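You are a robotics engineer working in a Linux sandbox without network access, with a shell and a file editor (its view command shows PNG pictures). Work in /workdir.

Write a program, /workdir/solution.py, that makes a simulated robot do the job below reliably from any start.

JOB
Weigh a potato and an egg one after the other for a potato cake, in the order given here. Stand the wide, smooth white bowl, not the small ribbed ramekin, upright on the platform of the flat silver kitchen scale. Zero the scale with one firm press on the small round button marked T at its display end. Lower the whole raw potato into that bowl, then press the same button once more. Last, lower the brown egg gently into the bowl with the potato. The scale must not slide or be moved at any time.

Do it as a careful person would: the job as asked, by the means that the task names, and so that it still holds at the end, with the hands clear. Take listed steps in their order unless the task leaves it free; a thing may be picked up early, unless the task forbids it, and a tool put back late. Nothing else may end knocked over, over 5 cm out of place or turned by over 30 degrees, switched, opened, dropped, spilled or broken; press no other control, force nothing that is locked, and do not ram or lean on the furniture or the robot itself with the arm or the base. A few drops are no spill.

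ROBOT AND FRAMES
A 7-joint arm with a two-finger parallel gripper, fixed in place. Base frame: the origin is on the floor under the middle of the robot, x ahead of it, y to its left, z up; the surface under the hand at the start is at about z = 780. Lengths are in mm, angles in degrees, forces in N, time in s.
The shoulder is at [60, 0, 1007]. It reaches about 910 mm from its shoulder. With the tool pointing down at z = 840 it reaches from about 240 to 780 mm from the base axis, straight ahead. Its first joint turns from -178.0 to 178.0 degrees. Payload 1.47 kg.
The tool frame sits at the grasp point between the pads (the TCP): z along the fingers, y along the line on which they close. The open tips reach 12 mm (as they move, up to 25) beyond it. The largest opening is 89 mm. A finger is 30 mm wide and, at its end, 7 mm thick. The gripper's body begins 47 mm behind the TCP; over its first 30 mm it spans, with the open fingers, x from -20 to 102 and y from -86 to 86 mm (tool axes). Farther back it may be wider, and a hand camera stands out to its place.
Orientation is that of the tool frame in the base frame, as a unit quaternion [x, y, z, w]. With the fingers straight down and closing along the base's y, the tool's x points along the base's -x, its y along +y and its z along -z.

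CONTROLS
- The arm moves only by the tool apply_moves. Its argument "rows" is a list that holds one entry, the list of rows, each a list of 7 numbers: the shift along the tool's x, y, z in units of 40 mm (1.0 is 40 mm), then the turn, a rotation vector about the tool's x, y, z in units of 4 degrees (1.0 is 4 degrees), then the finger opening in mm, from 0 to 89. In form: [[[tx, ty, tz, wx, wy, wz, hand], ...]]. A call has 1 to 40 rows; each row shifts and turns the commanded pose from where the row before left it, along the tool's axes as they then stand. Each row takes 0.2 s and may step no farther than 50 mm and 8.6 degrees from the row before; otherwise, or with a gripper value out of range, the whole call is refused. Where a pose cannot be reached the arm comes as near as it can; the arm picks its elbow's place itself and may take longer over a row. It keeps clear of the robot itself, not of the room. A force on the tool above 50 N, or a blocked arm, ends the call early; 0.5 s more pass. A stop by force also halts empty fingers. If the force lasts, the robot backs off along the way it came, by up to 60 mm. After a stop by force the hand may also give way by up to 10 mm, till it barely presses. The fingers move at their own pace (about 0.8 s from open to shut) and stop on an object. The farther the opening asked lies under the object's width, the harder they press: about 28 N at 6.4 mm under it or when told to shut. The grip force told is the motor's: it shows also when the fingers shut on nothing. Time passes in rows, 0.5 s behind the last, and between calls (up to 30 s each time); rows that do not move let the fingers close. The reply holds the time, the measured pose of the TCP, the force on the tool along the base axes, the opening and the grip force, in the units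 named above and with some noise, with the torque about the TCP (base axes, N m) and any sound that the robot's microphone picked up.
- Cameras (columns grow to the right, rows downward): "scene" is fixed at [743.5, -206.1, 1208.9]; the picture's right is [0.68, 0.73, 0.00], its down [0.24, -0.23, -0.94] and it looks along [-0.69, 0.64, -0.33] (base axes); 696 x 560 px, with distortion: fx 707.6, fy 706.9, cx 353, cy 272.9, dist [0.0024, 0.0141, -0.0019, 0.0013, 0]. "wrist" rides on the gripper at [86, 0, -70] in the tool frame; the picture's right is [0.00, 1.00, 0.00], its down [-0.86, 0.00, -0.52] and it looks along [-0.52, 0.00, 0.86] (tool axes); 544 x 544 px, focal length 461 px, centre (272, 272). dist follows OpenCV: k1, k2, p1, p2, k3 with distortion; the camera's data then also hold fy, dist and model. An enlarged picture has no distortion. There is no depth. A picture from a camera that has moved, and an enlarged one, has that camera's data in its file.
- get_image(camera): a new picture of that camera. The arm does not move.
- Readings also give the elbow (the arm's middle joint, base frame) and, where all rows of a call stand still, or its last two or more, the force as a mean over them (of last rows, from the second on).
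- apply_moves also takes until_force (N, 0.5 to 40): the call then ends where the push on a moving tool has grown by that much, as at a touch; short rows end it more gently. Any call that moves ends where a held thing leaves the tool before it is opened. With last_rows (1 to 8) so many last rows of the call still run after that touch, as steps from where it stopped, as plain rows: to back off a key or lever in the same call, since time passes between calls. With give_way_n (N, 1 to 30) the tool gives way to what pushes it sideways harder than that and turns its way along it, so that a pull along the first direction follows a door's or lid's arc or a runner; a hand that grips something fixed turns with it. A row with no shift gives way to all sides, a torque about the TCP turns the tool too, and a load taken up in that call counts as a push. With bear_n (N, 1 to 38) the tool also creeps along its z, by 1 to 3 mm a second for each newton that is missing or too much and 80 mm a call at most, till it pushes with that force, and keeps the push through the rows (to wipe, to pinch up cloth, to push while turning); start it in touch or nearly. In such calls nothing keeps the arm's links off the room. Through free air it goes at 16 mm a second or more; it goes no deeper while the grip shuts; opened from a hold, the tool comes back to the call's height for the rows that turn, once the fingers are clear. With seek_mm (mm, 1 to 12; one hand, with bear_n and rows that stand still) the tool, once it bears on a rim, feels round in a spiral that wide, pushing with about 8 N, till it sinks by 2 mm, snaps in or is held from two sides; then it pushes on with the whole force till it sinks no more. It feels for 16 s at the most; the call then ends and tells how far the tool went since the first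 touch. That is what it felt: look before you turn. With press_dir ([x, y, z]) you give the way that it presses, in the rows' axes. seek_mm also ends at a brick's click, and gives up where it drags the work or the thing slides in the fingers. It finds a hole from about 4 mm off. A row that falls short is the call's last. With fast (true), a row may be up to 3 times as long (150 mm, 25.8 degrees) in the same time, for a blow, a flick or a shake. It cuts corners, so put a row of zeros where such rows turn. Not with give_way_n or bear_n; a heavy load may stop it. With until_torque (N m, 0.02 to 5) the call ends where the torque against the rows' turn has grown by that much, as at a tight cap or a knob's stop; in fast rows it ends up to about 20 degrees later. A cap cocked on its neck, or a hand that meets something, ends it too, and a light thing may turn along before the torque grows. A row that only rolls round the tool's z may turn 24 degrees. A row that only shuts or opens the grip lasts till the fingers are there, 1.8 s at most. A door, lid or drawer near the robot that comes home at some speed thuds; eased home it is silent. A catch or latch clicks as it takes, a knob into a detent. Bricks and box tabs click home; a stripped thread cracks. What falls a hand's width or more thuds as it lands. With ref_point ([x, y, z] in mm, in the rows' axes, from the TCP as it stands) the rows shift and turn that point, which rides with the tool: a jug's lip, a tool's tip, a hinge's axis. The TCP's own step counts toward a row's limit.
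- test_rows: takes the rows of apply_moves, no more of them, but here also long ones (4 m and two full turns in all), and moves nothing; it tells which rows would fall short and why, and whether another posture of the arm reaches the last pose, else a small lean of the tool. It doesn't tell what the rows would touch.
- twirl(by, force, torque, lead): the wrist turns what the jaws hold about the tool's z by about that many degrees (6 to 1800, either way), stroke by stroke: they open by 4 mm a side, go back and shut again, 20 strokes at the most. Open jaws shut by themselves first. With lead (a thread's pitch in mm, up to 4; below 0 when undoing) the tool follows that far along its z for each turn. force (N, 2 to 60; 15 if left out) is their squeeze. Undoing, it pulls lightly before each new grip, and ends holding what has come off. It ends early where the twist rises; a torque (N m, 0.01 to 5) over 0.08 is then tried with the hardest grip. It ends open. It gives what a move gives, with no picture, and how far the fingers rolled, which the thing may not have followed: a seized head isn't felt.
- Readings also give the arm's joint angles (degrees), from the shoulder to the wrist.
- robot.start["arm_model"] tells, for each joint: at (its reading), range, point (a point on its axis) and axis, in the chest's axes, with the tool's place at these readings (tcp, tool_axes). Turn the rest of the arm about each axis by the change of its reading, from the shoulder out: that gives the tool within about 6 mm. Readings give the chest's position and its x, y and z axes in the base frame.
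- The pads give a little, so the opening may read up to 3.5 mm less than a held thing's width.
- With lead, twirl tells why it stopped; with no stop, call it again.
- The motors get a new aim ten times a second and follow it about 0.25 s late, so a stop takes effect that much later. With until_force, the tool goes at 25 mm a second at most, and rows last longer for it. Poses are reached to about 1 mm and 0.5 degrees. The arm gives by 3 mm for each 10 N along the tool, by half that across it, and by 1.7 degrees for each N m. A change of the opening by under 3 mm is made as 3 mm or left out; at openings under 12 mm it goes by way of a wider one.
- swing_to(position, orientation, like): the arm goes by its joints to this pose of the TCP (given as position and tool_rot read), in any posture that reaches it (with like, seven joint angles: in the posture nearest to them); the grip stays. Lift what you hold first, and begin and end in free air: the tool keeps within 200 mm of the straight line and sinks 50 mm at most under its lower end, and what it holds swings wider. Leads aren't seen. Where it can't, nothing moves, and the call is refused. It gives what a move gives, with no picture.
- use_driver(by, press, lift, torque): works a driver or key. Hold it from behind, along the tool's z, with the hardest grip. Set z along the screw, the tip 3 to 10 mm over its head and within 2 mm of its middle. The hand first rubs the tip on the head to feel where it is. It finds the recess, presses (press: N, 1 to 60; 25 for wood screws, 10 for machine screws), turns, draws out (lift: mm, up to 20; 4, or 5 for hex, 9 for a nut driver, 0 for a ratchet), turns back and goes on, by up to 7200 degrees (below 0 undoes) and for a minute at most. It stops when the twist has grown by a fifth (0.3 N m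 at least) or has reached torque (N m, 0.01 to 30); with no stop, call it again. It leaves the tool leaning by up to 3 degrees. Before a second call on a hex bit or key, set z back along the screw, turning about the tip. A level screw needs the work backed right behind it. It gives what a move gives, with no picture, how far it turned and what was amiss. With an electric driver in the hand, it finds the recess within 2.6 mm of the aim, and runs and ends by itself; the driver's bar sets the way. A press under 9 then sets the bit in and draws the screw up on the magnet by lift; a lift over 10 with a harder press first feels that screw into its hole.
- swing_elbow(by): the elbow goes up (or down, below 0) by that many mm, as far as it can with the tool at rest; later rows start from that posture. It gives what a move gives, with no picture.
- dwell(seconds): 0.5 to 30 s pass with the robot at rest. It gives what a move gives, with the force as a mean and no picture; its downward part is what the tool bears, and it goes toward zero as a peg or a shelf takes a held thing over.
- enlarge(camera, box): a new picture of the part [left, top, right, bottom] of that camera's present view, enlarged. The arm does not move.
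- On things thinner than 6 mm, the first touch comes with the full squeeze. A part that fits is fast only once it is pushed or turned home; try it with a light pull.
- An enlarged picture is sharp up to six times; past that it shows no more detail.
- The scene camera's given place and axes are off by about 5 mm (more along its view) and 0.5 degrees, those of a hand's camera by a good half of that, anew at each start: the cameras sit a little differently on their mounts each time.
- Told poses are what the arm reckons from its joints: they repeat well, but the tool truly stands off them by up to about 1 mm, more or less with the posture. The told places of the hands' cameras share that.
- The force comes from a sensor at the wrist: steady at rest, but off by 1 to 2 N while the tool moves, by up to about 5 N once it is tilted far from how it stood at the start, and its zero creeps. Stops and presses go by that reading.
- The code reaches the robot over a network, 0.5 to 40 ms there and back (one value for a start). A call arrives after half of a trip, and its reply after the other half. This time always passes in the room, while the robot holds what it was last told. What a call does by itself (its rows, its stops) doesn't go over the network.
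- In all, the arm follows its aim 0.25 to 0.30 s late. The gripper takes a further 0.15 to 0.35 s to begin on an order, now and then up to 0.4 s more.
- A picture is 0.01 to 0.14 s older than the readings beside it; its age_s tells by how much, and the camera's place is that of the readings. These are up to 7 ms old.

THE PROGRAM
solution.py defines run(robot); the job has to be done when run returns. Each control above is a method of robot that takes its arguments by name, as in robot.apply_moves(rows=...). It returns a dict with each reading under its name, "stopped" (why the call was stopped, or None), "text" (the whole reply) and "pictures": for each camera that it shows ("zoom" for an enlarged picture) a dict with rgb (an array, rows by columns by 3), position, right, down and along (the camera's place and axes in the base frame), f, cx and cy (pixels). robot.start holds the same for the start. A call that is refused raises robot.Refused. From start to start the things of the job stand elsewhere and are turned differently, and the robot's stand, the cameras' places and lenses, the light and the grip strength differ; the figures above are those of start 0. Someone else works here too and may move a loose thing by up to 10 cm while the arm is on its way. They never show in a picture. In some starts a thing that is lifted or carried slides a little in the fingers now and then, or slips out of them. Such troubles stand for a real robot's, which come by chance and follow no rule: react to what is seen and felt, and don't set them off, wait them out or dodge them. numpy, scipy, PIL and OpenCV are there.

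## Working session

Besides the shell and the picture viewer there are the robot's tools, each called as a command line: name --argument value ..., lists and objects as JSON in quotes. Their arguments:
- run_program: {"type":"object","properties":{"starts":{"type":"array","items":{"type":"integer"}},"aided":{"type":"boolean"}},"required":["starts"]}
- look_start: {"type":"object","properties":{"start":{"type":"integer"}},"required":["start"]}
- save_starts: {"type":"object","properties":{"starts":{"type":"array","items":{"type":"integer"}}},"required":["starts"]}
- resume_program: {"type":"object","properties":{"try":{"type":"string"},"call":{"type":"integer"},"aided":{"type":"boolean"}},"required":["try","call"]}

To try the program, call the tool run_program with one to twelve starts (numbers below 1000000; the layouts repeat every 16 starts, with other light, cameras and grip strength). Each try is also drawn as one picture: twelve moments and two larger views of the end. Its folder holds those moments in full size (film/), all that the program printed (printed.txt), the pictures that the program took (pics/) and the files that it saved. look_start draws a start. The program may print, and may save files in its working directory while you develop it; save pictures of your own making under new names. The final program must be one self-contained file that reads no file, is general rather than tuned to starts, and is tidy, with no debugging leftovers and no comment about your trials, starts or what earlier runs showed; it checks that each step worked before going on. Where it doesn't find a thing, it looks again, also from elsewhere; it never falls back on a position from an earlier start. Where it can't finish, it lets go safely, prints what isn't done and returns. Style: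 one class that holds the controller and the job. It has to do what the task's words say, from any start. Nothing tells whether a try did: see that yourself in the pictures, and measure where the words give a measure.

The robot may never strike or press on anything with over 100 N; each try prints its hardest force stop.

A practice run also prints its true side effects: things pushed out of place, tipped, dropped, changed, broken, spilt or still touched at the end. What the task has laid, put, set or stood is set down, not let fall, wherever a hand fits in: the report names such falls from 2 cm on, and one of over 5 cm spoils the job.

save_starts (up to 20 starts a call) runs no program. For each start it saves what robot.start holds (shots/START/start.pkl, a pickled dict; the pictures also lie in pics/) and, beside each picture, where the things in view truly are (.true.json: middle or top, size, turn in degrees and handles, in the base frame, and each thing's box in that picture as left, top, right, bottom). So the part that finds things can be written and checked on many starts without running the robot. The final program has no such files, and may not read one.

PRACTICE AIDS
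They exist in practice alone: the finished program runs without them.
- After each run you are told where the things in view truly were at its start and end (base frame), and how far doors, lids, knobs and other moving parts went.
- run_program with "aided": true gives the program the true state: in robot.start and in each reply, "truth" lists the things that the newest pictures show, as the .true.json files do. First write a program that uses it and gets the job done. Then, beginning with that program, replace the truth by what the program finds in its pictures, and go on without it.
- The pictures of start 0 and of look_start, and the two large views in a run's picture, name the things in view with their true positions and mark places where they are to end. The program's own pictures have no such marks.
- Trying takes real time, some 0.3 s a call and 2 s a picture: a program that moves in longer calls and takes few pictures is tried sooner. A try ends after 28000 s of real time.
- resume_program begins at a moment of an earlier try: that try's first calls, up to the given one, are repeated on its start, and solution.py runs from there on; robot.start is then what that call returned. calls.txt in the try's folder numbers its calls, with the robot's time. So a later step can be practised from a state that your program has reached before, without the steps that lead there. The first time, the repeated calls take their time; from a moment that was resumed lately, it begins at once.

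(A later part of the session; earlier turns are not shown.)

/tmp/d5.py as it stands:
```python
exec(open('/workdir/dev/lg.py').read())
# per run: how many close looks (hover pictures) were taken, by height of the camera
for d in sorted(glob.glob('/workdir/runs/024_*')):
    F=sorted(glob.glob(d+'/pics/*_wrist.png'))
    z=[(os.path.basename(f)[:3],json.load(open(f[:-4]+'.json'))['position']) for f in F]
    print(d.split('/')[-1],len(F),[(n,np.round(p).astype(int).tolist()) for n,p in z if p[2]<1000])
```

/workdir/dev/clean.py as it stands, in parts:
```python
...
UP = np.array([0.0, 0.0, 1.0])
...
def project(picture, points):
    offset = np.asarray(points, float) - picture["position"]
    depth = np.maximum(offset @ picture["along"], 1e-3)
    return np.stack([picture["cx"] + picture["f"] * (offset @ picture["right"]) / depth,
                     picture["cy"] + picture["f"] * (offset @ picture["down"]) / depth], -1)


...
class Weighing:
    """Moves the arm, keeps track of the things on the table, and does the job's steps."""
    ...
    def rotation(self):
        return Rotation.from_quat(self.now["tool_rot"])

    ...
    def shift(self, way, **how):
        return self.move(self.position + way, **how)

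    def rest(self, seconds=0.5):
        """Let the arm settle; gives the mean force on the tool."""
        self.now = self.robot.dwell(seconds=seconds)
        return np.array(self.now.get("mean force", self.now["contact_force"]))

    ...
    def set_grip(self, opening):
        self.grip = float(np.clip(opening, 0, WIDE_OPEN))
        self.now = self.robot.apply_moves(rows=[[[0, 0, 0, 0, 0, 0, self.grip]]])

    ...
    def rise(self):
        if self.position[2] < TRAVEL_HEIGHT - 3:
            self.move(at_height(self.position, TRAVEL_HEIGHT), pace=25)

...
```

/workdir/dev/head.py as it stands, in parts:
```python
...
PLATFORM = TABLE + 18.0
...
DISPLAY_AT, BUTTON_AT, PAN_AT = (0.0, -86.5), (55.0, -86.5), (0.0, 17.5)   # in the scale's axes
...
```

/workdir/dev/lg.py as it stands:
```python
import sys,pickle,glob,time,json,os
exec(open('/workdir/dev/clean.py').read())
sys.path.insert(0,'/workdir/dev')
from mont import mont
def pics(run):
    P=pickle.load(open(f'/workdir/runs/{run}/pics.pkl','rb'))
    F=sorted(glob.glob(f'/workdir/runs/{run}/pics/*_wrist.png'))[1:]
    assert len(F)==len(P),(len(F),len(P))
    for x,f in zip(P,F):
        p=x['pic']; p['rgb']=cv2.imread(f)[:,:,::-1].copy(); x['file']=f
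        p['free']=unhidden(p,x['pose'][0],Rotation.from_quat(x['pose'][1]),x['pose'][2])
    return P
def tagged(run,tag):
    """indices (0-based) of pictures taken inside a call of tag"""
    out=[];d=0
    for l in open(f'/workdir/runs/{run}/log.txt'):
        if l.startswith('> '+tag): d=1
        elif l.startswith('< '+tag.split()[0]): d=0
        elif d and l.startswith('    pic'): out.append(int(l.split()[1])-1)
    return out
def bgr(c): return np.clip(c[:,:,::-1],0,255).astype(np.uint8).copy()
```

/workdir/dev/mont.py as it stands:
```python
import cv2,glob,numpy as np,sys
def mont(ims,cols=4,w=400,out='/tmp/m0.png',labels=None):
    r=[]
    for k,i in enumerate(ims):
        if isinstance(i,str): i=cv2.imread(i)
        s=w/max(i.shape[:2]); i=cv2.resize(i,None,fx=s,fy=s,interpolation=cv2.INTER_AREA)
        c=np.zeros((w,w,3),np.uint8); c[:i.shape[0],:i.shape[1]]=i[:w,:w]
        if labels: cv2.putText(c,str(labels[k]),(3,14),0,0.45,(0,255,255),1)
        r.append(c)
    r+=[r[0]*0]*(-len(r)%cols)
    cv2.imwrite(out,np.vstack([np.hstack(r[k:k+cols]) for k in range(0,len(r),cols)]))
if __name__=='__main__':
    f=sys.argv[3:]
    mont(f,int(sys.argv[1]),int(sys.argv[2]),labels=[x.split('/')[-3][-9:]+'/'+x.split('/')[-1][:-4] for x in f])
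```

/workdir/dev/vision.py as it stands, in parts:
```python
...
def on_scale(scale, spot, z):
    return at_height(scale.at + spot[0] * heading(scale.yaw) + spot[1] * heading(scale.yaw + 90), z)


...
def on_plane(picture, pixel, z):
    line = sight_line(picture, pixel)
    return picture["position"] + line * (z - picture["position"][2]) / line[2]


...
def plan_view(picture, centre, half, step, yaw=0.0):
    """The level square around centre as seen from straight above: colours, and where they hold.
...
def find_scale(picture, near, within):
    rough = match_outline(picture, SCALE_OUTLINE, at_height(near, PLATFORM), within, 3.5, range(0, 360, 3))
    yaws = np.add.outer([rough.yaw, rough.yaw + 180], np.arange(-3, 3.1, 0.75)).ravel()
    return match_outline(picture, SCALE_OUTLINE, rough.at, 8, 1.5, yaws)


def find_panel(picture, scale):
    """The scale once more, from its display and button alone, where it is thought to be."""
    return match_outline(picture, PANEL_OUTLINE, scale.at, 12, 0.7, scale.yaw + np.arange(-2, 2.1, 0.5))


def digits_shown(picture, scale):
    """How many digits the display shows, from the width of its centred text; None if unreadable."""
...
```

View /workdir/runs/024_start2005/film.png

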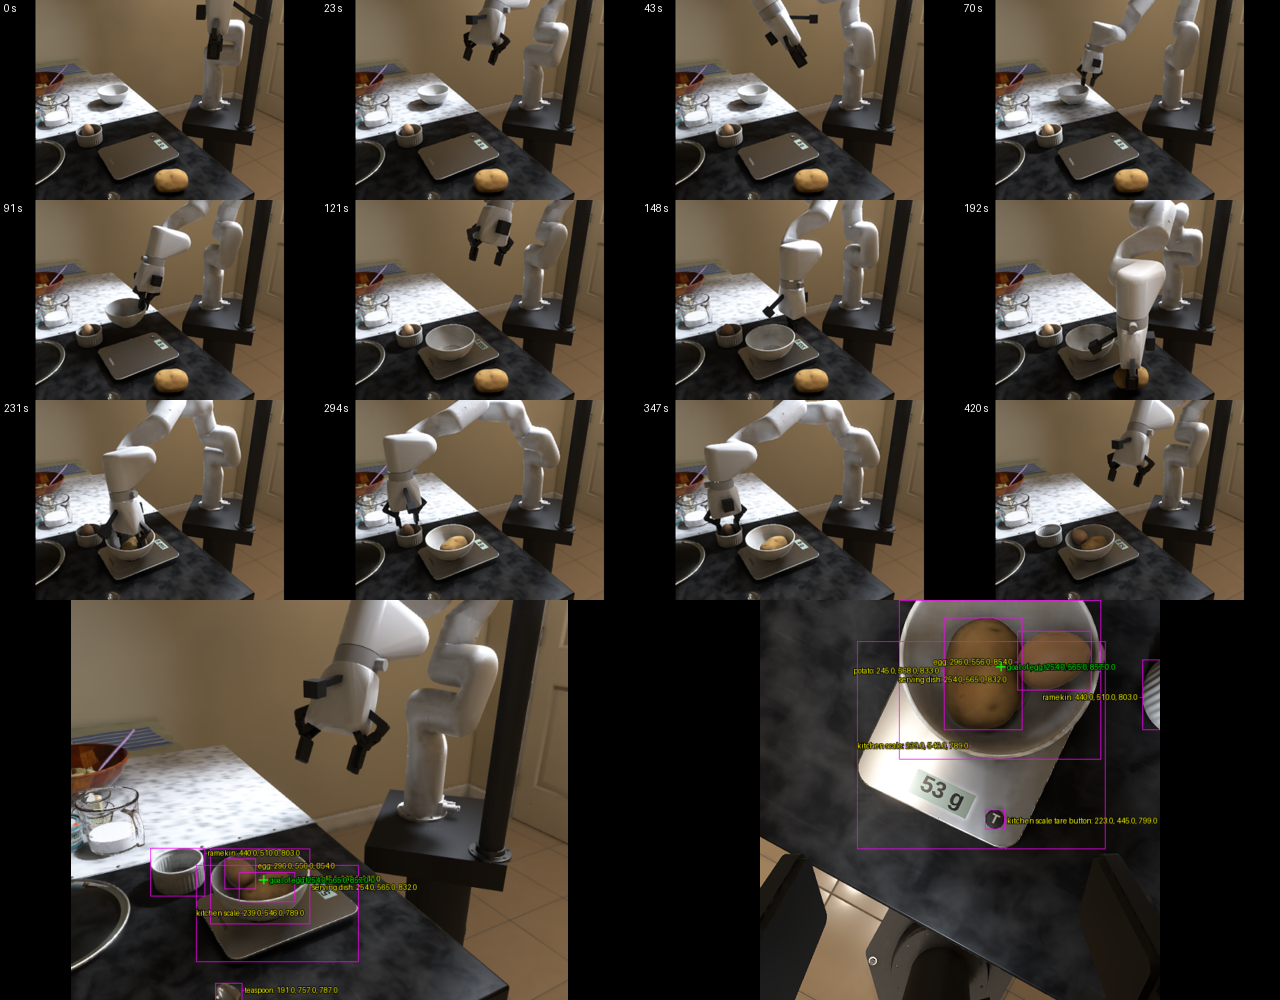

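run_program --starts '[2012,2013,2014,2015]'

```text
start 2012: the program ran to its end; ended at 353 s after 241 calls; force stops 0; side effects: none; picture: runs/025_start2012/film.png
truly, at the start (base frame, mm): serving dish middle [501.0, 229.0, 814.0], turned 138.0 degrees; kitchen scale pan top [239.0, 522.0, 798.0], turned -45.0 degrees; kitchen scale tare button middle [204.0, 409.0, 799.0], slid to -0.0 (shut 0.0, open 2.0); potato middle [61.0, 651.0, 806.0], turned 21.0 degrees; egg middle [452.0, 498.0, 813.0], turned -53.0 degrees; kitchen scale middle [226.0, 509.0, 789.0], turned -45.0 degrees; measuring jug middle [622.0, 433.0, 833.0], turned -20.0 degrees; ramekin middle [438.0, 509.0, 803.0], turned -45.0 degrees
truly, at the end (base frame, mm): serving dish middle [243.0, 525.0, 832.0], turned 138.0 degrees; kitchen scale tare button middle [204.0, 409.0, 799.0], slid to -0.0 (shut 0.0, open 2.0); potato middle [236.0, 526.0, 832.0], turned 78.0 degrees; egg middle [285.0, 514.0, 854.0], turned -39.0 degrees; kitchen scale middle [226.0, 509.0, 789.0], turned -45.0 degrees; ramekin middle [438.0, 507.0, 803.0], turned -44.0 degrees; teaspoon middle [191.0, 757.0, 787.0], turned -33.0 degrees
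truly, parts that move: kitchen scale tare button slides from 0 (shut) to 2 (open) mm: -0 at the start, -0 to -0 on the way, -0 at the end; salt spout flap turns from 0 (shut) to 55 (open) degrees: -0 at the start, -0 to -0 on the way, -0 at the end
Done: the potato and the egg are weighed and lie in the bowl on the scale.

start 2013: the program ran to its end; ended at 358 s after 249 calls; force stops 0; side effects: none; picture: runs/025_start2013/film.png
truly, at the start (base frame, mm): serving dish middle [534.0, 187.0, 814.0], turned -165.0 degrees; kitchen scale pan top [274.0, 486.0, 798.0], turned -45.0 degrees; kitchen scale tare button middle [240.0, 374.0, 799.0], slid to -0.0 (shut 0.0, open 2.0); potato middle [40.0, 553.0, 806.0], turned -143.0 degrees; egg middle [488.0, 463.0, 813.0], turned -53.0 degrees; kitchen scale middle [262.0, 474.0, 789.0], turned -45.0 degrees; teaspoon middle [226.0, 721.0, 787.0], turned -33.0 degrees; ramekin middle [474.0, 474.0, 803.0], turned -45.0 degrees
truly, at the end (base frame, mm): serving dish middle [277.0, 491.0, 832.0], turned -168.0 degrees; kitchen scale tare button middle [240.0, 374.0, 799.0], slid to -0.0 (shut 0.0, open 2.0); potato middle [269.0, 494.0, 833.0], turned -109.0 degrees; egg middle [319.0, 480.0, 855.0], turned -42.0 degrees; kitchen scale middle [262.0, 474.0, 789.0], turned -45.0 degrees; ramekin middle [474.0, 474.0, 803.0], turned -45.0 degrees; teaspoon middle [226.0, 721.0, 787.0], turned -33.0 degrees
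truly, parts that move: kitchen scale tare button slides from 0 (shut) to 2 (open) mm: -0 at the start, -0 to -0 on the way, -0 at the end; salt spout flap turns from 0 (shut) to 55 (open) degrees: -0 at the start, -0 to -0 on the way, -0 at the end
Done: the potato and the egg are weighed and lie in the bowl on the scale.

start 2014: the program ran to its end; ended at 383 s after 248 calls; force stops 0; side effects: none; picture: runs/025_start2014/film.png
truly, at the start (base frame, mm): serving dish middle [413.0, 221.0, 814.0], turned 176.0 degrees; kitchen scale pan top [181.0, 427.0, 798.0], turned -5.0 degrees; kitchen scale tare button middle [226.0, 319.0, 799.0], slid to -0.0 (shut 0.0, open 2.0); potato middle [71.0, 646.0, 806.0], turned -54.0 degrees; egg middle [452.0, 427.0, 813.0], turned -53.0 degrees; kitchen scale middle [179.0, 409.0, 789.0], turned -5.0 degrees
truly, at the end (base frame, mm): serving dish middle [181.0, 432.0, 832.0], turned 175.0 degrees; kitchen scale tare button middle [226.0, 319.0, 799.0], slid to -0.0 (shut 0.0, open 2.0); potato middle [175.0, 433.0, 832.0], turned 78.0 degrees; egg middle [223.0, 421.0, 855.0], turned -37.0 degrees; kitchen scale middle [179.0, 409.0, 789.0], turned -5.0 degrees; ramekin middle [438.0, 438.0, 803.0], turned -45.0 degrees; teaspoon middle [191.0, 686.0, 787.0], turned -33.0 degrees
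truly, parts that move: kitchen scale tare button slides from 0 (shut) to 2 (open) mm: -0 at the start, -0 to -0 on the way, -0 at the end
Done: the potato and the egg are weighed and lie in the bowl on the scale.

start 2015: the program ran to its end; ended at 358 s after 252 calls; force stops 0; side effects: none; picture: runs/025_start2015/film.png
truly, at the start (base frame, mm): serving dish middle [631.0, 173.0, 814.0], turned 135.0 degrees; kitchen scale pan top [315.0, 468.0, 798.0], turned -53.0 degrees; kitchen scale tare button middle [264.0, 362.0, 799.0], slid to -0.0 (shut 0.0, open 2.0); potato middle [184.0, 564.0, 806.0], turned 32.0 degrees; egg middle [523.0, 427.0, 813.0], turned -53.0 degrees; kitchen scale middle [300.0, 458.0, 789.0], turned -53.0 degrees; teaspoon middle [261.0, 686.0, 787.0], turned -33.0 degrees; ramekin middle [509.0, 439.0, 803.0], turned -45.0 degrees
truly, at the end (base frame, mm): serving dish middle [316.0, 475.0, 832.0], turned 136.0 degrees; kitchen scale tare button middle [264.0, 362.0, 799.0], slid to -0.0 (shut 0.0, open 2.0); potato middle [310.0, 477.0, 833.0], turned 69.0 degrees; egg middle [354.0, 455.0, 853.0], turned -57.0 degrees; kitchen scale middle [300.0, 458.0, 789.0], turned -53.0 degrees; ramekin middle [509.0, 438.0, 803.0], turned -45.0 degrees; teaspoon middle [261.0, 686.0, 787.0], turned -33.0 degrees
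truly, parts that move: kitchen scale tare button slides from 0 (shut) to 2 (open) mm: -0 at the start, -0 to -0 on the way, -0 at the end; salt spout flap turns from 0 (shut) to 55 (open) degrees: -0 at the start, -0 to -0 on the way, -0 at the end
Done: the potato and the egg are weighed and lie in the bowl on the scale.
```

```bash
cd /workdir; python3 /tmp/d4.py 025; sed -i "s#024_#025_#" /tmp/d5.py; python3 /tmp/d5.py | cut -c1-300; python3 -c "
import cv2,numpy as np
a=cv2.imread('/tmp/m0.png');b=cv2.imread('/tmp/m1.png')[:,:a.shape[1]]
cv2.imwrite('/tmp/m2.png',np.vstack([a,b]))"; md5sum solution.py
```

```text
025_start2012 26 [('069', [502, 94, 944]), ('141', [145, 673, 930]), ('196', [371, 563, 941])]
025_start2013 27 [('059', [524, 55, 944]), ('138', [113, 595, 930]), ('206', [406, 529, 941])]
025_start2014 25 [('061', [424, 88, 945]), ('150', [116, 569, 931]), ('218', [372, 491, 941])]
025_start2015 24 [('058', [497, 178, 945]), ('125', [261, 604, 930]), ('203', [437, 492, 941])]
ba5e4d9942605811dddd43b2e835cad5  solution.py
```

View /tmp/m2.png

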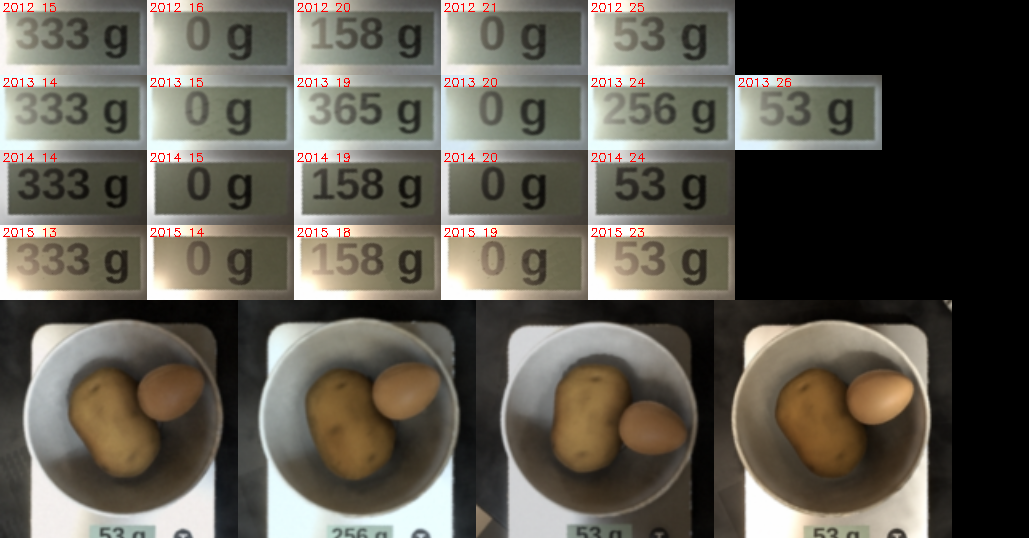

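```bash
cd /workdir; sed -n 110,165p runs/025_start2013/calls.txt | tr '\n' ';'; echo; ls runs/025_start2013 runs/025_start2013/pics | head -90 | tr '\n' ' '; cat dev/lg.py; cat dev/ctl.py | head -60
```

```text
110 158.8 s apply_moves;111 159.8 s dwell;112 160.5 s apply_moves;113 161.5 s dwell;114 162.5 s dwell;115 162.6 s get_image;116 164.5 s dwell;117 169.0 s apply_moves;118 171.8 s apply_moves;119 172.8 s dwell;120 174.6 s apply_moves;121 175.6 s dwell;122 177.2 s apply_moves;123 178.5 s dwell;124 180.4 s apply_moves;125 184.5 s apply_moves;126 185.5 s dwell;127 186.3 s apply_moves;128 187.3 s dwell;129 189.8 s apply_moves;130 191.1 s dwell;131 197.0 s apply_moves;132 198.0 s dwell;133 199.5 s apply_moves;134 200.5 s dwell;135 201.2 s apply_moves;136 202.2 s dwell;137 203.0 s apply_moves;138 204.0 s dwell;139 204.7 s apply_moves;140 205.7 s dwell;141 207.7 s apply_moves;142 208.7 s dwell;143 210.8 s apply_moves;144 212.0 s apply_moves;145 213.4 s apply_moves;146 214.4 s dwell;147 214.5 s get_image;148 216.7 s apply_moves;149 217.7 s dwell;150 217.7 s get_image;151 219.6 s apply_moves;152 222.7 s apply_moves;153 225.1 s apply_moves;154 226.1 s dwell;155 226.8 s apply_moves;156 227.8 s dwell;157 228.5 s apply_moves;158 229.6 s dwell;159 235.7 s apply_moves;160 237.0 s apply_moves;161 238.8 s apply_moves;162 239.8 s dwell;163 239.8 s get_image;164 241.9 s apply_moves;165 242.9 s dwell;
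runs/025_start2013: calls.txt film film.png pics printed.txt solution.py  runs/025_start2013/pics: 000_scene.json 000_scene.png 000_wrist.json 000_wrist.png 006_wrist.json 006_wrist.png 009_wrist.json 009_wrist.png 013_wrist.json 013_wrist.png 016_wrist.json 016_wrist.png 023_wrist.json 023_wrist.png 030_wrist.json 030_wrist.png 038_wrist.json 038_wrist.png 044_wrist.json 044_wrist.png 048_wrist.json 048_wrist.png 051_wrist.json 051_wrist.png 059_wrist.json 059_wrist.png 102_wrist.json 102_wrist.png 106_wrist.json 106_wrist.png 109_wrist.json 109_wrist.png 122_wrist.json 122_wrist.png 125_wrist.json 125_wrist.png 138_wrist.json 138_wrist.png 175_wrist.json 175_wrist.png 178_wrist.json 178_wrist.png 193_wrist.json 193_wrist.png 196_wrist.json 196_wrist.png 206_wrist.json 206_wrist.png 265_wrist.json 265_wrist.png 268_wrist.json 268_wrist.png 271_wrist.json 271_wrist.png 285_wrist.json 285_wrist.png import sys,pickle,glob,time,json,os
exec(open('/workdir/dev/clean.py').read())
sys.path.insert(0,'/workdir/dev')
from mont import mont
def pics(run):
    P=pickle.load(open(f'/workdir/runs/{run}/pics.pkl','rb'))
    F=sorted(glob.glob(f'/workdir/runs/{run}/pics/*_wrist.png'))[1:]
    assert len(F)==len(P),(len(F),len(P))
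    for x,f in zip(P,F):
        p=x['pic']; p['rgb']=cv2.imread(f)[:,:,::-1].copy(); x['file']=f
        p['free']=unhidden(p,x['pose'][0],Rotation.from_quat(x['pose'][1]),x['pose'][2])
    return P
def tagged(run,tag):
    """indices (0-based) of pictures taken inside a call of tag"""
    out=[];d=0
    for l in open(f'/workdir/runs/{run}/log.txt'):
        if l.startswith('> '+tag): d=1
        elif l.startswith('< '+tag.split()[0]): d=0
        elif d and l.startswith('    pic'): out.append(int(l.split()[1])-1)
    return out
def bgr(c): return np.clip(c[:,:,::-1],0,255).astype(np.uint8).copy()
import numpy as np, time, pickle
from scipy.spatial.transform import Rotation as Rot, Slerp
def Rz(a): return Rot.from_euler('z',a,degrees=True)
DOWN=Rot.from_quat([0,1,0,0])
def tool(yaw,pitch=0,roll=0):
    return Rz(yaw)*DOWN*Rot.from_euler('yx',[pitch,roll],degrees=True)
def az(p): return np.degrees(np.arctan2(p[1],p[0]-60))
def yaw_of(R):
    q=(R*DOWN.inv()).as_quat(); return np.degrees(2*np.arctan2(q[2],q[3]))
def proj(c,p):
    d=np.array(p)-c['position']; z=d@c['along']
    return np.array([c['cx']+c['f']*(d@c['right'])/z,c['cy']+c['f']*(d@c['down'])/z]),z
class A:
    def __init__(s,r):
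        s.r=r; s.last=r.start; s.grip=89; s.T={}; s.note(r.start); s.data=[]
    def note(s,rep):
        s.last=rep if 'position' in rep else s.last
        t=rep.get('truth') or []
        if isinstance(t,dict): t=t['things']
        for x in t: s.T[x['name']]=x
        return rep
    def pose(s): return np.array(s.last['position']),Rot.from_quat(s.last['tool_rot'])
    def move(s,p,R,step=40,turn=7,**k):
        p0,R0=s.pose(); p=np.array(p,float)
        y0,y1=yaw_of(R0),yaw_of(R)
        y0=az(p0)-(az(p0)-y0)%360; y1=az(p)-(az(p)-y1)%360
        sl=Slerp([0,1],Rot.concatenate([Rz(-y0)*R0,Rz(-y1)*R]))
        ang=np.hypot(y1-y0,np.degrees(((Rz(-y0)*R0).inv()*Rz(-y1)*R).magnitude()))
        n=int(max(1,np.ceil(np.linalg.norm(p-p0)/step),np.ceil(ang/turn)))
        Rs=[Rz(y0+(y1-y0)*i/n)*sl(i/n) for i in range(n+1)]
        rows=[[*(Rs[i].inv().apply((p-p0)/n)/40),*(np.degrees((Rs[i].inv()*Rs[i+1]).as_rotvec())/4),s.grip] for i in range(n)]
        rows=[list(map(float,x)) for x in rows]
        for i in range(0,n,40):
            s.note(s.r.apply_moves(rows=[rows[i:i+40]],**k))
            if s.last['stopped']: break
        L=s.last
        print('move',np.round(p,1),L['position'],'F',L['contact_force'],L['ft_torque'],'o',L['opening'],L['finger_force'],'j',np.round(L['joint angles']),L['stopped'],[l for l in L['text'].split('\n') if 'sound' in l or 'hear' in l])
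    def hand(s,g):
        s.grip=g
        s.note(s.r.apply_moves(rows=[[[0,0,0,0,0,0,g]]])); L=s.last; print('hand',g,L['opening'],L['finger_force'],L['contact_force'],L['ft_torque'],L['position'])
    def dwell(s,t=0.6):
        L=s.note(s.r.dwell(seconds=t)); print('dwell',L['position'],L.get('mean force'),L['contact_force'],L['ft_torque'],L['opening'])
    def pic(s,cam='wrist'):
        r=s.note(s.r.get_image(camera=cam)); c=r['pictures'][cam]; return c
    def zoom(s,cam,c,p,half):
        u,z=proj(c,p); h=half*c['f']/z
        return s.note(s.r.enlarge(camera=cam,box=[int(u[0]-h),int(u[1]-h),int(u[0]+h),int(u[1]+h)]))['pictures']['zoom']
    def view(s,target,dist,yaw,pitch):
        R=tool(yaw,pitch); al=R.apply([-0.5162,0,0.8565])
        s.move(np.array(target)-al*dist-R.apply([86,0,-70]),R,step=48,turn=8); s.dwell(0.5)
```

```bash
cd /workdir; sed -n 175,249p runs/025_start2013/calls.txt | tr '\n' ';'; echo; awk '/> set_down/{c++} c==2' runs/023_start231/log.txt | head -40 | cut -c1-170
```

```text
175 262.7 s get_image;176 264.2 s dwell;177 268.7 s apply_moves;178 271.4 s apply_moves;179 272.4 s dwell;180 273.6 s apply_moves;181 274.6 s dwell;182 276.1 s apply_moves;183 277.4 s dwell;184 279.1 s apply_moves;185 282.1 s apply_moves;186 283.1 s dwell;187 284.8 s apply_moves;188 286.1 s dwell;189 290.4 s apply_moves;190 291.4 s dwell;191 292.1 s apply_moves;192 293.1 s dwell;193 293.9 s apply_moves;194 294.9 s dwell;195 295.6 s apply_moves;196 296.6 s dwell;197 297.4 s apply_moves;198 298.4 s dwell;199 299.1 s apply_moves;200 300.1 s dwell;201 300.9 s apply_moves;202 301.9 s dwell;203 302.6 s apply_moves;204 303.6 s dwell;205 304.3 s apply_moves;206 305.3 s dwell;207 306.1 s apply_moves;208 307.1 s dwell;209 307.8 s apply_moves;210 308.8 s dwell;211 309.5 s apply_moves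;212 310.5 s dwell;213 311.3 s apply_moves;214 312.3 s dwell;215 313.0 s apply_moves;216 314.0 s dwell;217 314.8 s apply_moves;218 315.8 s dwell;219 316.5 s apply_moves;220 317.5 s dwell;221 318.4 s apply_moves;222 319.4 s dwell;223 321.6 s apply_moves;224 322.5 s apply_moves;225 323.9 s apply_moves;226 326.7 s swing_to;227 327.6 s apply_moves;228 328.6 s dwell;229 328.6 s get_image;230 330.6 s apply_moves;231 331.6 s dwell;232 331.6 s get_image;233 332.8 s apply_moves;234 333.8 s dwell;235 333.8 s get_image;236 335.3 s apply_moves;237 337.8 s swing_to;238 339.1 s apply_moves;239 342.2 s apply_moves;240 344.6 s apply_moves;241 345.6 s dwell;242 349.8 s apply_moves;243 351.1 s apply_moves;244 352.5 s apply_moves;245 355.0 s swing_to;246 356.4 s apply_moves;247 357.4 s dwell;248 357.4 s get_image;249 358.4 s apply_moves;
> set_down (840.54, 1.63)
    #142 218s dwell  [244.7, 478.5, 865.8] F [0.08, -0.11, -1.41] T [0.01, 0.01, 0.0] o 66.0 17.1 j  
      TRUE potato [243.0, 481.0, 857.0] -107.0 10
    #143 224s apply_m 33 [243.1, 478.9, 845.3] F [-0.1, -0.3, -1.4] T [0.02, -0.01, 0.0] o 66.0 16.8 j [63, 17, 3, 116, 12, 48, -11] STOP stopped in row 25: the force on 
      TRUE potato [242.0, 481.0, 836.0] -107.0 10
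    #144 225s dwell  [243.1, 478.9, 845.4] F [0.02, -0.13, -1.4] T [-0.01, -0.01, 0.02] o 66.0 16.5 j  
    #145 225s apply_m 1 [243.1, 478.9, 844.9] F [-0.2, -0.9, -0.3] T [0.03, 0.01, 0.02] o 66.0 16.2 j [63, 17, 3, 116, 12, 48, -11] 
    #146 226s dwell  [243.1, 478.9, 844.8] F [-0.12, -0.6, -0.47] T [0.01, 0.03, 0.02] o 66.0 16.1 j  
    #147 227s apply_m 1 [243.1, 478.9, 844.8] F [-0.3, -0.6, -0.4] T [0.03, -0.02, 0.01] o 66.0 16.2 j [63, 17, 3, 116, 12, 48, -11] 
    #148 228s dwell  [243.1, 478.9, 844.8] F [-0.14, -0.62, -0.49] T [0.03, 0.01, 0.01] o 66.0 16.6 j  
    #149 229s apply_m 1 [242.5, 477.3, 844.2] F [0.1, -0.2, -1.5] T [0.03, 0.02, 0.01] o 66.0 16.8 j [63, 17, 3, 117, 12, 47, -11] 
      TRUE potato [241.0, 480.0, 835.0] -107.0 10
    #150 230s dwell  [242.6, 477.4, 844.3] F [0.13, -0.09, -1.46] T [0.02, 0.04, 0.02] o 66.0 16.3 j  
    #151 231s apply_m 1 [242.6, 477.4, 843.8] F [0.4, -0.3, -1.5] T [0.04, 0.06, 0.01] o 66.0 16.4 j [63, 17, 3, 117, 12, 47, -11] 
    #152 232s dwell  [242.6, 477.4, 843.8] F [0.11, -0.1, -1.47] T [0.0, 0.02, 0.01] o 66.0 16.3 j  
    #153 232s apply_m 1 [242.6, 477.5, 843.8] F [0.0, -0.3, -0.5] T [0.02, 0.01, 0.01] o 66.0 16.4 j [63, 17, 3, 117, 12, 47, -11] 
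    #154 234s dwell  [242.6, 477.3, 843.7] F [0.2, -0.37, -0.49] T [0.03, 0.0, 0.01] o 66.0 15.9 j  
    #155 234s apply_m 1 [242.5, 476.9, 843.0] F [-0.4, -1.8, 1.1] T [0.06, 0.03, 0.02] o 66.0 16.2 j [63, 17, 3, 117, 12, 47, -11] 
      TRUE potato [241.0, 480.0, 834.0] -107.0 10
    #156 235s dwell  [242.4, 476.8, 842.8] F [-0.5, -1.69, 1.16] T [0.03, 0.04, 0.02] o 66.0 16.3 j  
    #157 236s apply_m 1 [242.5, 476.8, 842.8] F [-0.6, -1.8, 1.2] T [0.05, 0.03, 0.02] o 66.0 16.5 j [63, 17, 3, 117, 12, 47, -11] 
    #158 237s dwell  [242.5, 476.8, 842.8] F [-0.6, -1.74, 0.93] T [0.04, 0.03, 0.02] o 66.0 16.4 j  
    #159 238s apply_m 1 [242.5, 476.8, 842.8] F [-0.3, -0.7, 0.0] T [0.04, 0.0, 0.01] o 66.0 16.6 j [63, 17, 3, 117, 12, 47, -11] 
    #160 239s dwell  [242.5, 476.8, 842.7] F [-0.02, -0.51, -0.1] T [0.06, 0.01, 0.01] o 66.0 16.6 j  
    #161 240s apply_m 1 [242.2, 476.8, 842.2] F [-0.6, -1.6, 1.9] T [-0.02, 0.05, 0.03] o 66.0 16.1 j [63, 17, 3, 117, 12, 47, -11] 
      TRUE potato [241.0, 479.0, 834.0] -107.0 10
    #162 241s dwell  [242.3, 476.8, 842.1] F [-0.48, -1.51, 1.43] T [0.05, 0.07, 0.01] o 66.0 16.3 j  
    #163 241s apply_m 1 [242.3, 476.8, 842.1] F [0.2, -0.2, 0.5] T [-0.01, 0.07, 0.01] o 66.0 16.4 j [63, 17, 3, 117, 12, 47, -11] 
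    #164 242s dwell  [242.3, 476.8, 842.1] F [0.19, -0.25, 0.16] T [-0.01, 0.05, 0.0] o 66.0 16.4 j  
    #165 243s apply_m 1 [242.3, 476.7, 842.1] F [0.1, -1.0, 2.3] T [0.0, 0.12, 0.01] o 66.0 16.3 j [63, 17, 3, 117, 12, 47, -11] 
    #166 244s dwell  [242.3, 476.7, 842.1] F [-0.04, -0.85, 2.64] T [0.02, 0.06, 0.0] o 66.0 15.9 j  
< set_down  True  cpu 0.1
> let_go (7)
    #167 246s apply_m 1 [242.3, 476.7, 842.0] F [0.26, -0.03, 0.21] T [0.01, 0.05, 0.0] o 73.2 0.0 j [63, 17, 3, 117, 12, 47, -11] 
      TRUE potato [242.0, 479.0, 833.0] -107.0 12
    #168 247s dwell  [242.3, 476.7, 842.1] F [0.14, -0.16, 0.13] T [0.01, 0.05, 0.01] o 73.2 0.0 j  
    #169 249s apply_m 8 [248.5, 473.1, 880.4] F [0.0, -0.1, 0.0] T [0.01, 0.01, -0.01] o 73.2 0.1 j [62, 14, 3, 115, 11, 53, -10] 
    #170 250s apply_m 3 [248.3, 473.5, 934.2] F [0.0, -0.1, -0.1] T [0.01, 0.0, 0.0] o 73.2 0.1 j [62, 10, 3, 111, 10, 61, -9] 
< let_go  None  cpu 0.0
< move_food  True  cpu 3.1
```

```bash
cd /workdir; cat > dev/exp1.py <<'E'


import json as _json
def run(robot):
    w=Weighing(robot); w.grip=w.now['opening']
    print('start',w.now['position'],w.now['opening'],w.now['finger_force'],w.now.get('mean force'))
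    c=robot.get_image(camera='scene')['pictures']['scene']
    u=project(c,[200.8,412.8,798]); ims=[]
    def look(tag):
        r=robot.enlarge(camera='scene',box=[int(u[0]-40),int(u[1]-30),int(u[0]+40),int(u[1]+30)])
        im=cv2.resize(r['pictures']['zoom']['rgb'][:,:,::-1],(240,180)); cv2.putText(im,f"{tag} {r.get('time_s','')}",(2,12),0,0.45,(0,0,255),1); ims.append(im)
    look('before')
    w.set_grip(w.now['opening']+7); print(w.now['time_s'],w.now['contact_force'],w.now['opening']); look('opened')
    print(w.rest()); look('rest')
    w.shift(w.rotation.apply([0,0,-40]),pace=5); look('back')
    w.rise(); look('risen')
    for i in range(5):
        w.rest(2); look('wait')
    cv2.imwrite('exp.png',np.vstack([np.hstack(ims[:5]),np.hstack(ims[5:10])]))
E
cat dev/clean.py dev/exp1.py > solution.py
```

```text
(no output)
```

resume_program --try "025_start2013" --call 140 --aided true

```text
start 2013: the program ran to its end; ended at 225 s after 20 calls; force stops 0; side effects: none; picture: runs/026_start2013/film.png
truly, at the start (base frame, mm): serving dish middle [534.0, 187.0, 814.0], turned -165.0 degrees; kitchen scale pan top [274.0, 486.0, 798.0], turned -45.0 degrees; kitchen scale tare button middle [240.0, 374.0, 799.0], slid to -0.0 (shut 0.0, open 2.0); potato middle [40.0, 553.0, 806.0], turned -143.0 degrees; egg middle [488.0, 463.0, 813.0], turned -53.0 degrees; kitchen scale middle [262.0, 474.0, 789.0], turned -45.0 degrees; teaspoon middle [226.0, 721.0, 787.0], turned -33.0 degrees; ramekin middle [474.0, 474.0, 803.0], turned -45.0 degrees
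truly, at the end (base frame, mm): serving dish middle [277.0, 491.0, 832.0], turned -167.0 degrees; kitchen scale tare button middle [240.0, 374.0, 799.0], slid to -0.0 (shut 0.0, open 2.0); potato middle [268.0, 494.0, 833.0], turned -108.0 degrees; egg middle [488.0, 463.0, 813.0], turned -53.0 degrees; kitchen scale middle [262.0, 474.0, 789.0], turned -45.0 degrees; ramekin middle [474.0, 474.0, 803.0], turned -45.0 degrees; teaspoon middle [226.0, 721.0, 787.0], turned -33.0 degrees; glass pot lid middle [607.0, 654.0, 809.0], turned -45.0 degrees; measuring jug middle [657.0, 397.0, 833.0], turned -20.0 degrees
truly, parts that move: kitchen scale tare button slides from 0 (shut) to 2 (open) mm: -0 at the start, -0 to -0 on the way, -0 at the end; salt spout flap turns from 0 (shut) to 55 (open) degrees: -0 at the start, -0 to -0 on the way, -0 at the end
start [271.3, 492.9, 841.8] 66.0 16.7 [-0.69, -1.12, 3.72]
207.8 [0.0, 0.0, -0.1] 73.3
[-0.18  0.15  0.03]
```

View /workdir/runs/026_start2013/exp.png

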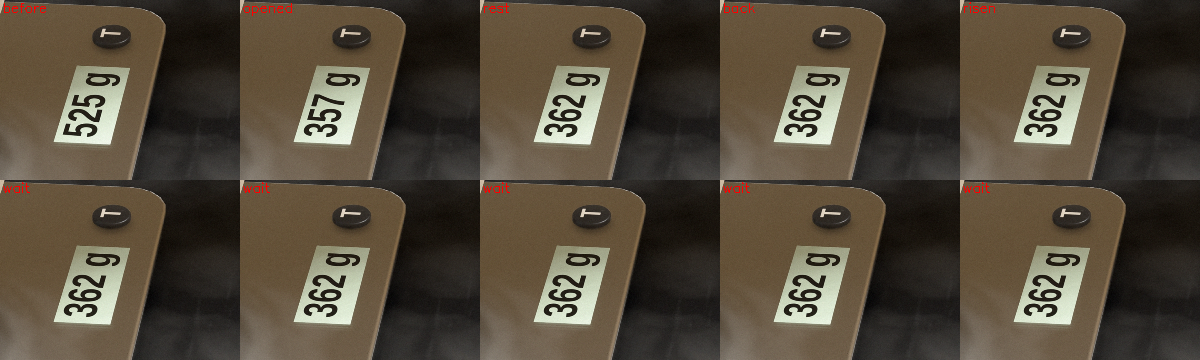

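```bash
cd /workdir; cat > dev/exp1.py <<'E'


def run(robot):
    w=Weighing(robot); w.grip=w.now['opening']-5
    c=robot.get_image(camera='scene')['pictures']['scene']
    u=project(c,[200.8,412.8,798]); ims=[]
    def look(tag):
        r=robot.enlarge(camera='scene',box=[int(u[0]-12),int(u[1]-12),int(u[0]+24),int(u[1]+24)])
        im=cv2.rotate(cv2.resize(r['pictures']['zoom']['rgb'][:,:,::-1],(130,130)),cv2.ROTATE_90_CLOCKWISE); cv2.putText(im,tag,(2,12),0,0.42,(0,0,255),1); ims.append(im)
    w.set_grip(73.2); z=w.rest(1.0)
    def regrip():
        w.set_grip(61); w.rest()
        for _ in range(12):
            f=w.rest()-z
            if f[2]>1.0: break
            w.shift(-0.7*UP)
        return f[2]
    def plain(): w.set_grip(w.now['opening']+7)
    def two():
        o=w.now['opening']; w.set_grip(o-1); w.rest(); print('   mid',w.now['opening'],w.now['finger_force'],np.round(w.rest()-z,2)); w.set_grip(o+7)
    def two0():
        o=w.now['opening']; w.set_grip(o); w.rest(); print('   mid',w.now['opening'],w.now['finger_force'],np.round(w.rest()-z,2)); w.set_grip(o+7)
    def unload():
        for _ in range(8):
            f=w.rest()-z
            if f[2]<0.0: break
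            w.shift(0.5*UP)
        print('   mid',np.round(f,2)); plain()
    for name,v in (('plain',plain),('two',two),('two0',two0),('unload',unload)):
        for i in range(8):
            f=regrip(); print(name,round(f,2),w.now['position'],w.now['opening'],w.now['finger_force']); v(); w.rest(1.5); look(f'{name} {f:.1f}')
    cv2.imwrite('exp.png',np.vstack([np.hstack(ims[i:i+8]) for i in range(0,32,8)]))
E
cat dev/clean.py dev/exp1.py > solution.py
```

```text
(no output)
```

resume_program --try "025_start2013" --call 140 --aided true

```text
start 2013: the program ran to its end; ended at 625 s after 400 calls; force stops 0; side effects: none; picture: runs/027_start2013/film.png
truly, at the start (base frame, mm): serving dish middle [534.0, 187.0, 814.0], turned -165.0 degrees; kitchen scale pan top [274.0, 486.0, 798.0], turned -45.0 degrees; kitchen scale tare button middle [240.0, 374.0, 799.0], slid to -0.0 (shut 0.0, open 2.0); potato middle [40.0, 553.0, 806.0], turned -143.0 degrees; egg middle [488.0, 463.0, 813.0], turned -53.0 degrees; kitchen scale middle [262.0, 474.0, 789.0], turned -45.0 degrees; teaspoon middle [226.0, 721.0, 787.0], turned -33.0 degrees; ramekin middle [474.0, 474.0, 803.0], turned -45.0 degrees
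truly, at the end (base frame, mm): serving dish middle [275.0, 492.0, 832.0], turned -166.0 degrees; kitchen scale tare button middle [240.0, 374.0, 799.0], slid to -0.0 (shut 0.0, open 2.0); potato middle [269.0, 493.0, 833.0], turned -114.0 degrees; egg middle [488.0, 463.0, 813.0], turned -53.0 degrees; kitchen scale middle [262.0, 474.0, 789.0], turned -45.0 degrees; ramekin middle [474.0, 474.0, 803.0], turned -45.0 degrees; teaspoon middle [226.0, 721.0, 787.0], turned -33.0 degrees; glass pot lid middle [607.0, 654.0, 809.0], turned -45.0 degrees; measuring jug middle [657.0, 397.0, 833.0], turned -20.0 degrees
truly, parts that move: kitchen scale tare button slides from 0 (shut) to 2 (open) mm: -0 at the start, -0 to -0 on the way, -0 at the end
plain 4.43 [271.3, 493.0, 842.0] 66.0 16.2
plain 5.54 [271.3, 493.0, 842.1] 66.0 16.9
plain 5.38 [271.4, 492.9, 842.2] 66.0 16.5
plain 7.14 [271.4, 492.9, 842.3] 66.0 16.5
plain 8.65 [271.3, 492.6, 842.1] 66.0 16.2
plain 8.43 [271.5, 493.7, 841.7] 65.5 16.2
plain 9.66 [271.4, 493.8, 841.3] 65.5 16.4
plain 7.65 [271.6, 494.2, 840.4] 65.3 12.9
two 9.11 [271.6, 494.2, 840.1] 65.3 13.4
   mid 65.5 4.1 [-0.04 -0.13 -0.2 ]
two 9.0 [271.4, 494.2, 839.5] 65.3 13.4
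   mid 65.5 4.2 [-0.04 -0.2  -0.5 ]
two 9.23 [271.6, 494.0, 839.2] 65.3 14.0
   mid 65.5 4.1 [-0.06 -0.1  -0.47]
two 9.67 [271.7, 494.1, 838.5] 65.3 13.8
   mid 65.3 4.0 [-0.1  -0.25 -0.25]
two 9.83 [271.8, 494.5, 838.1] 65.3 14.0
   mid 65.3 2.2 [-0.04 -0.17 -0.32]
two 9.78 [271.9, 494.6, 837.3] 65.3 13.8
   mid 65.3 1.5 [ 0.07 -0.33 -0.25]
two 10.21 [271.6, 494.6, 836.8] 65.3 13.7
   mid 65.3 2.4 [ 0.2  -0.17 -0.11]
two 9.9 [271.6, 494.8, 836.2] 65.3 13.3
   mid 65.3 2.4 [ 1.14 -0.86 -0.22]
two0 9.97 [272.3, 495.1, 835.5] 65.3 13.5
   mid 65.3 0.6 [ 0.4  -0.86 -0.23]
two0 10.96 [272.6, 495.0, 835.1] 65.3 13.6
   mid 65.3 0.2 [ 0.66 -0.8   0.83]
two0 10.46 [272.8, 495.5, 835.0] 65.3 13.5
   mid 65.5 0.0 [-0.42  0.11  0.91]
two0 12.38 [272.8, 495.8, 834.8] 65.3 13.5
   mid 65.3 0.4 [ 0.71 -0.36  1.2 ]
two0 2.76 [273.7, 495.4, 835.5] 65.3 13.0
   mid 66.0 0.6 [ 0.9  -0.74 -0.2 ]
two0 10.8 [272.4, 496.2, 834.6] 65.3 13.2
   mid 65.3 0.4 [ 0.73 -0.93  0.28]
two0 10.91 [272.2, 496.6, 833.9] 64.7 13.2
   mid 65.3 0.2 [-0.1  -0.61  0.96]
two0 11.23 [272.4, 496.9, 833.9] 64.7 10.5
   mid 64.7 0.0 [ 0.45 -0.78  0.41]
unload 12.96 [272.7, 497.1, 833.8] 64.7 11.4
   mid [0.   1.91 7.43]
unload 3.06 [272.3, 496.0, 834.9] 64.7 10.5
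   mid [0.8  2.25 5.18]
unload 3.9 [271.3, 494.7, 835.2] 64.5 11.0
   mid [-1.38  0.87  0.5 ]
unload 2.65 [270.6, 493.0, 835.9] 64.5 9.5
   mid [-0.13 -0.23 -1.43]
unload 2.67 [271.0, 493.2, 837.3] 64.5 11.1
   mid [-0.24 -0.51 -1.22]
unload 2.59 [271.0, 493.5, 838.3] 64.5 11.1
   mid [-0.17 -0.44 -1.47]
unload 2.64 [270.3, 493.0, 840.4] 64.5 11.3
   mid [-0.33 -0.39 -1.46]
unload 2.55 [271.0, 493.7, 842.9] 64.5 10.3
   mid [-0.42 -0.53 -1.51]
```

View /workdir/runs/027_start2013/exp.png

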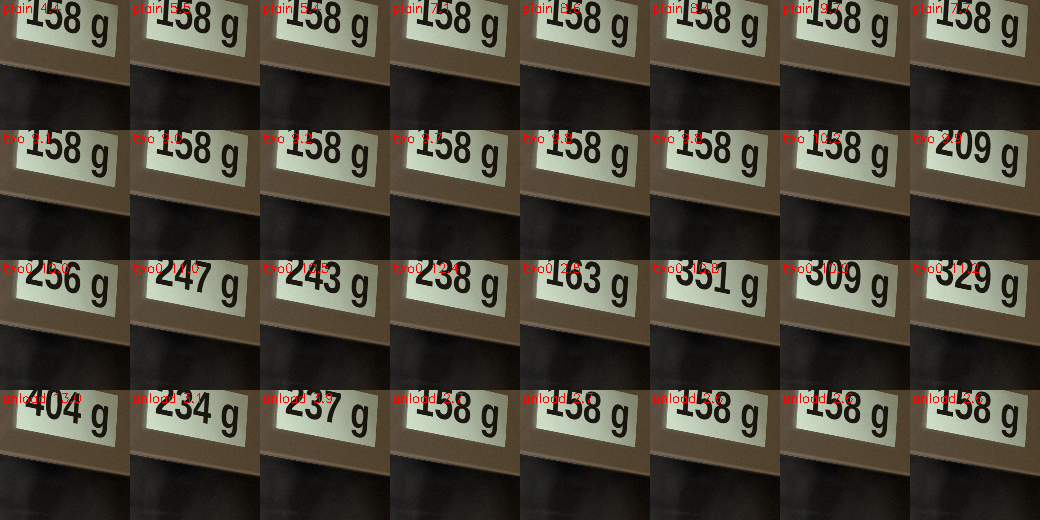

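```bash
cd /workdir; cp /tmp/final_v2.py solution.py; cp dev/job.py /tmp/job_v2.py; cp dev/head.py /tmp/head_v2.py; cp dev/vision.py /tmp/vision_v2.py
python3 -c "import cv2,PIL;print(cv2.__version__,PIL.__version__)"
cat > /tmp/ds.py <<'E'
exec(open('/workdir/dev/lg.py').read())
out=[]
for d in sorted(sum((glob.glob(f'/workdir/runs/{p}_*') for p in ('019','020','024','025')),[])):
    F=sorted(glob.glob(d+'/pics/*_wrist.png'))
    def load(f):
        j=json.load(open(f[:-4]+'.json')); p={k:np.array(j[k],float) for k in('position','right','down','along')}
        p.update(f=j['f'],cx=j['cx'],cy=j['cy'],rgb=cv2.imread(f)[:,:,::-1].copy()); p['free']=np.ones(p['rgb'].shape[:2],np.uint8); return p
    P=[load(f) for f in F]
    sc=max([find_scale(p,on_plane(p,(272,272),PLATFORM),130) for p in P[2:10]],key=lambda c:c.score)
    for i,p in enumerate(P):
        for aim in ((15, -86), (-50, -120), (70, -130), (0, -40), (15, -150)):
            c=on_scale(sc,aim,PLATFORM)
            if i>8 and abs(np.linalg.norm(c-p['position'])-260)<12 and np.linalg.norm(project(p,c)-272)<25:
                pan=find_panel(p,sc)
                if pan.score>0.55: out.append((d.split('start')[-1],i,p,pan))
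                break
pickle.dump(out,open('/tmp/disp.pkl','wb')); print(len(out))
E
python3 /tmp/ds.py
cat > /tmp/ds2.py <<'E'
exec(open('/workdir/dev/lg.py').read())
D=pickle.load(open('/tmp/disp.pkl','rb'))
acc={}
for n,i,p,pan in D:
    k=digits_shown(p,pan)
    col,v=plan_view(p,on_scale(pan,DISPLAY_AT,PLATFORM),30,0.1,pan.yaw)
    g=col.mean(2)[::-1][180:421]; acc.setdefault(k,[]).append(g/np.median(g))
ims=[]
for k in (1,2,3):
    m=np.clip(np.median(acc[k],0)*200,0,255).astype(np.uint8); m=cv2.cvtColor(m,cv2.COLOR_GRAY2BGR)
    for x in range(0,601,50): cv2.line(m,(x,0),(x,240),(0,0,255) if x==300 else (255,150,0),1)
    for y in range(20,241,50): cv2.line(m,(0,y),(600,y),(0,0,255) if y==120 else (255,150,0),1)
    ims.append(m); print(k,len(acc[k]))
print(len(acc.get(None,[])))
cv2.imwrite('/tmp/m0.png',np.vstack(ims))
E
python3 /tmp/ds2.py
```

```text
4.12.0 12.3.0
216
1 80
2 40
3 89
7
```

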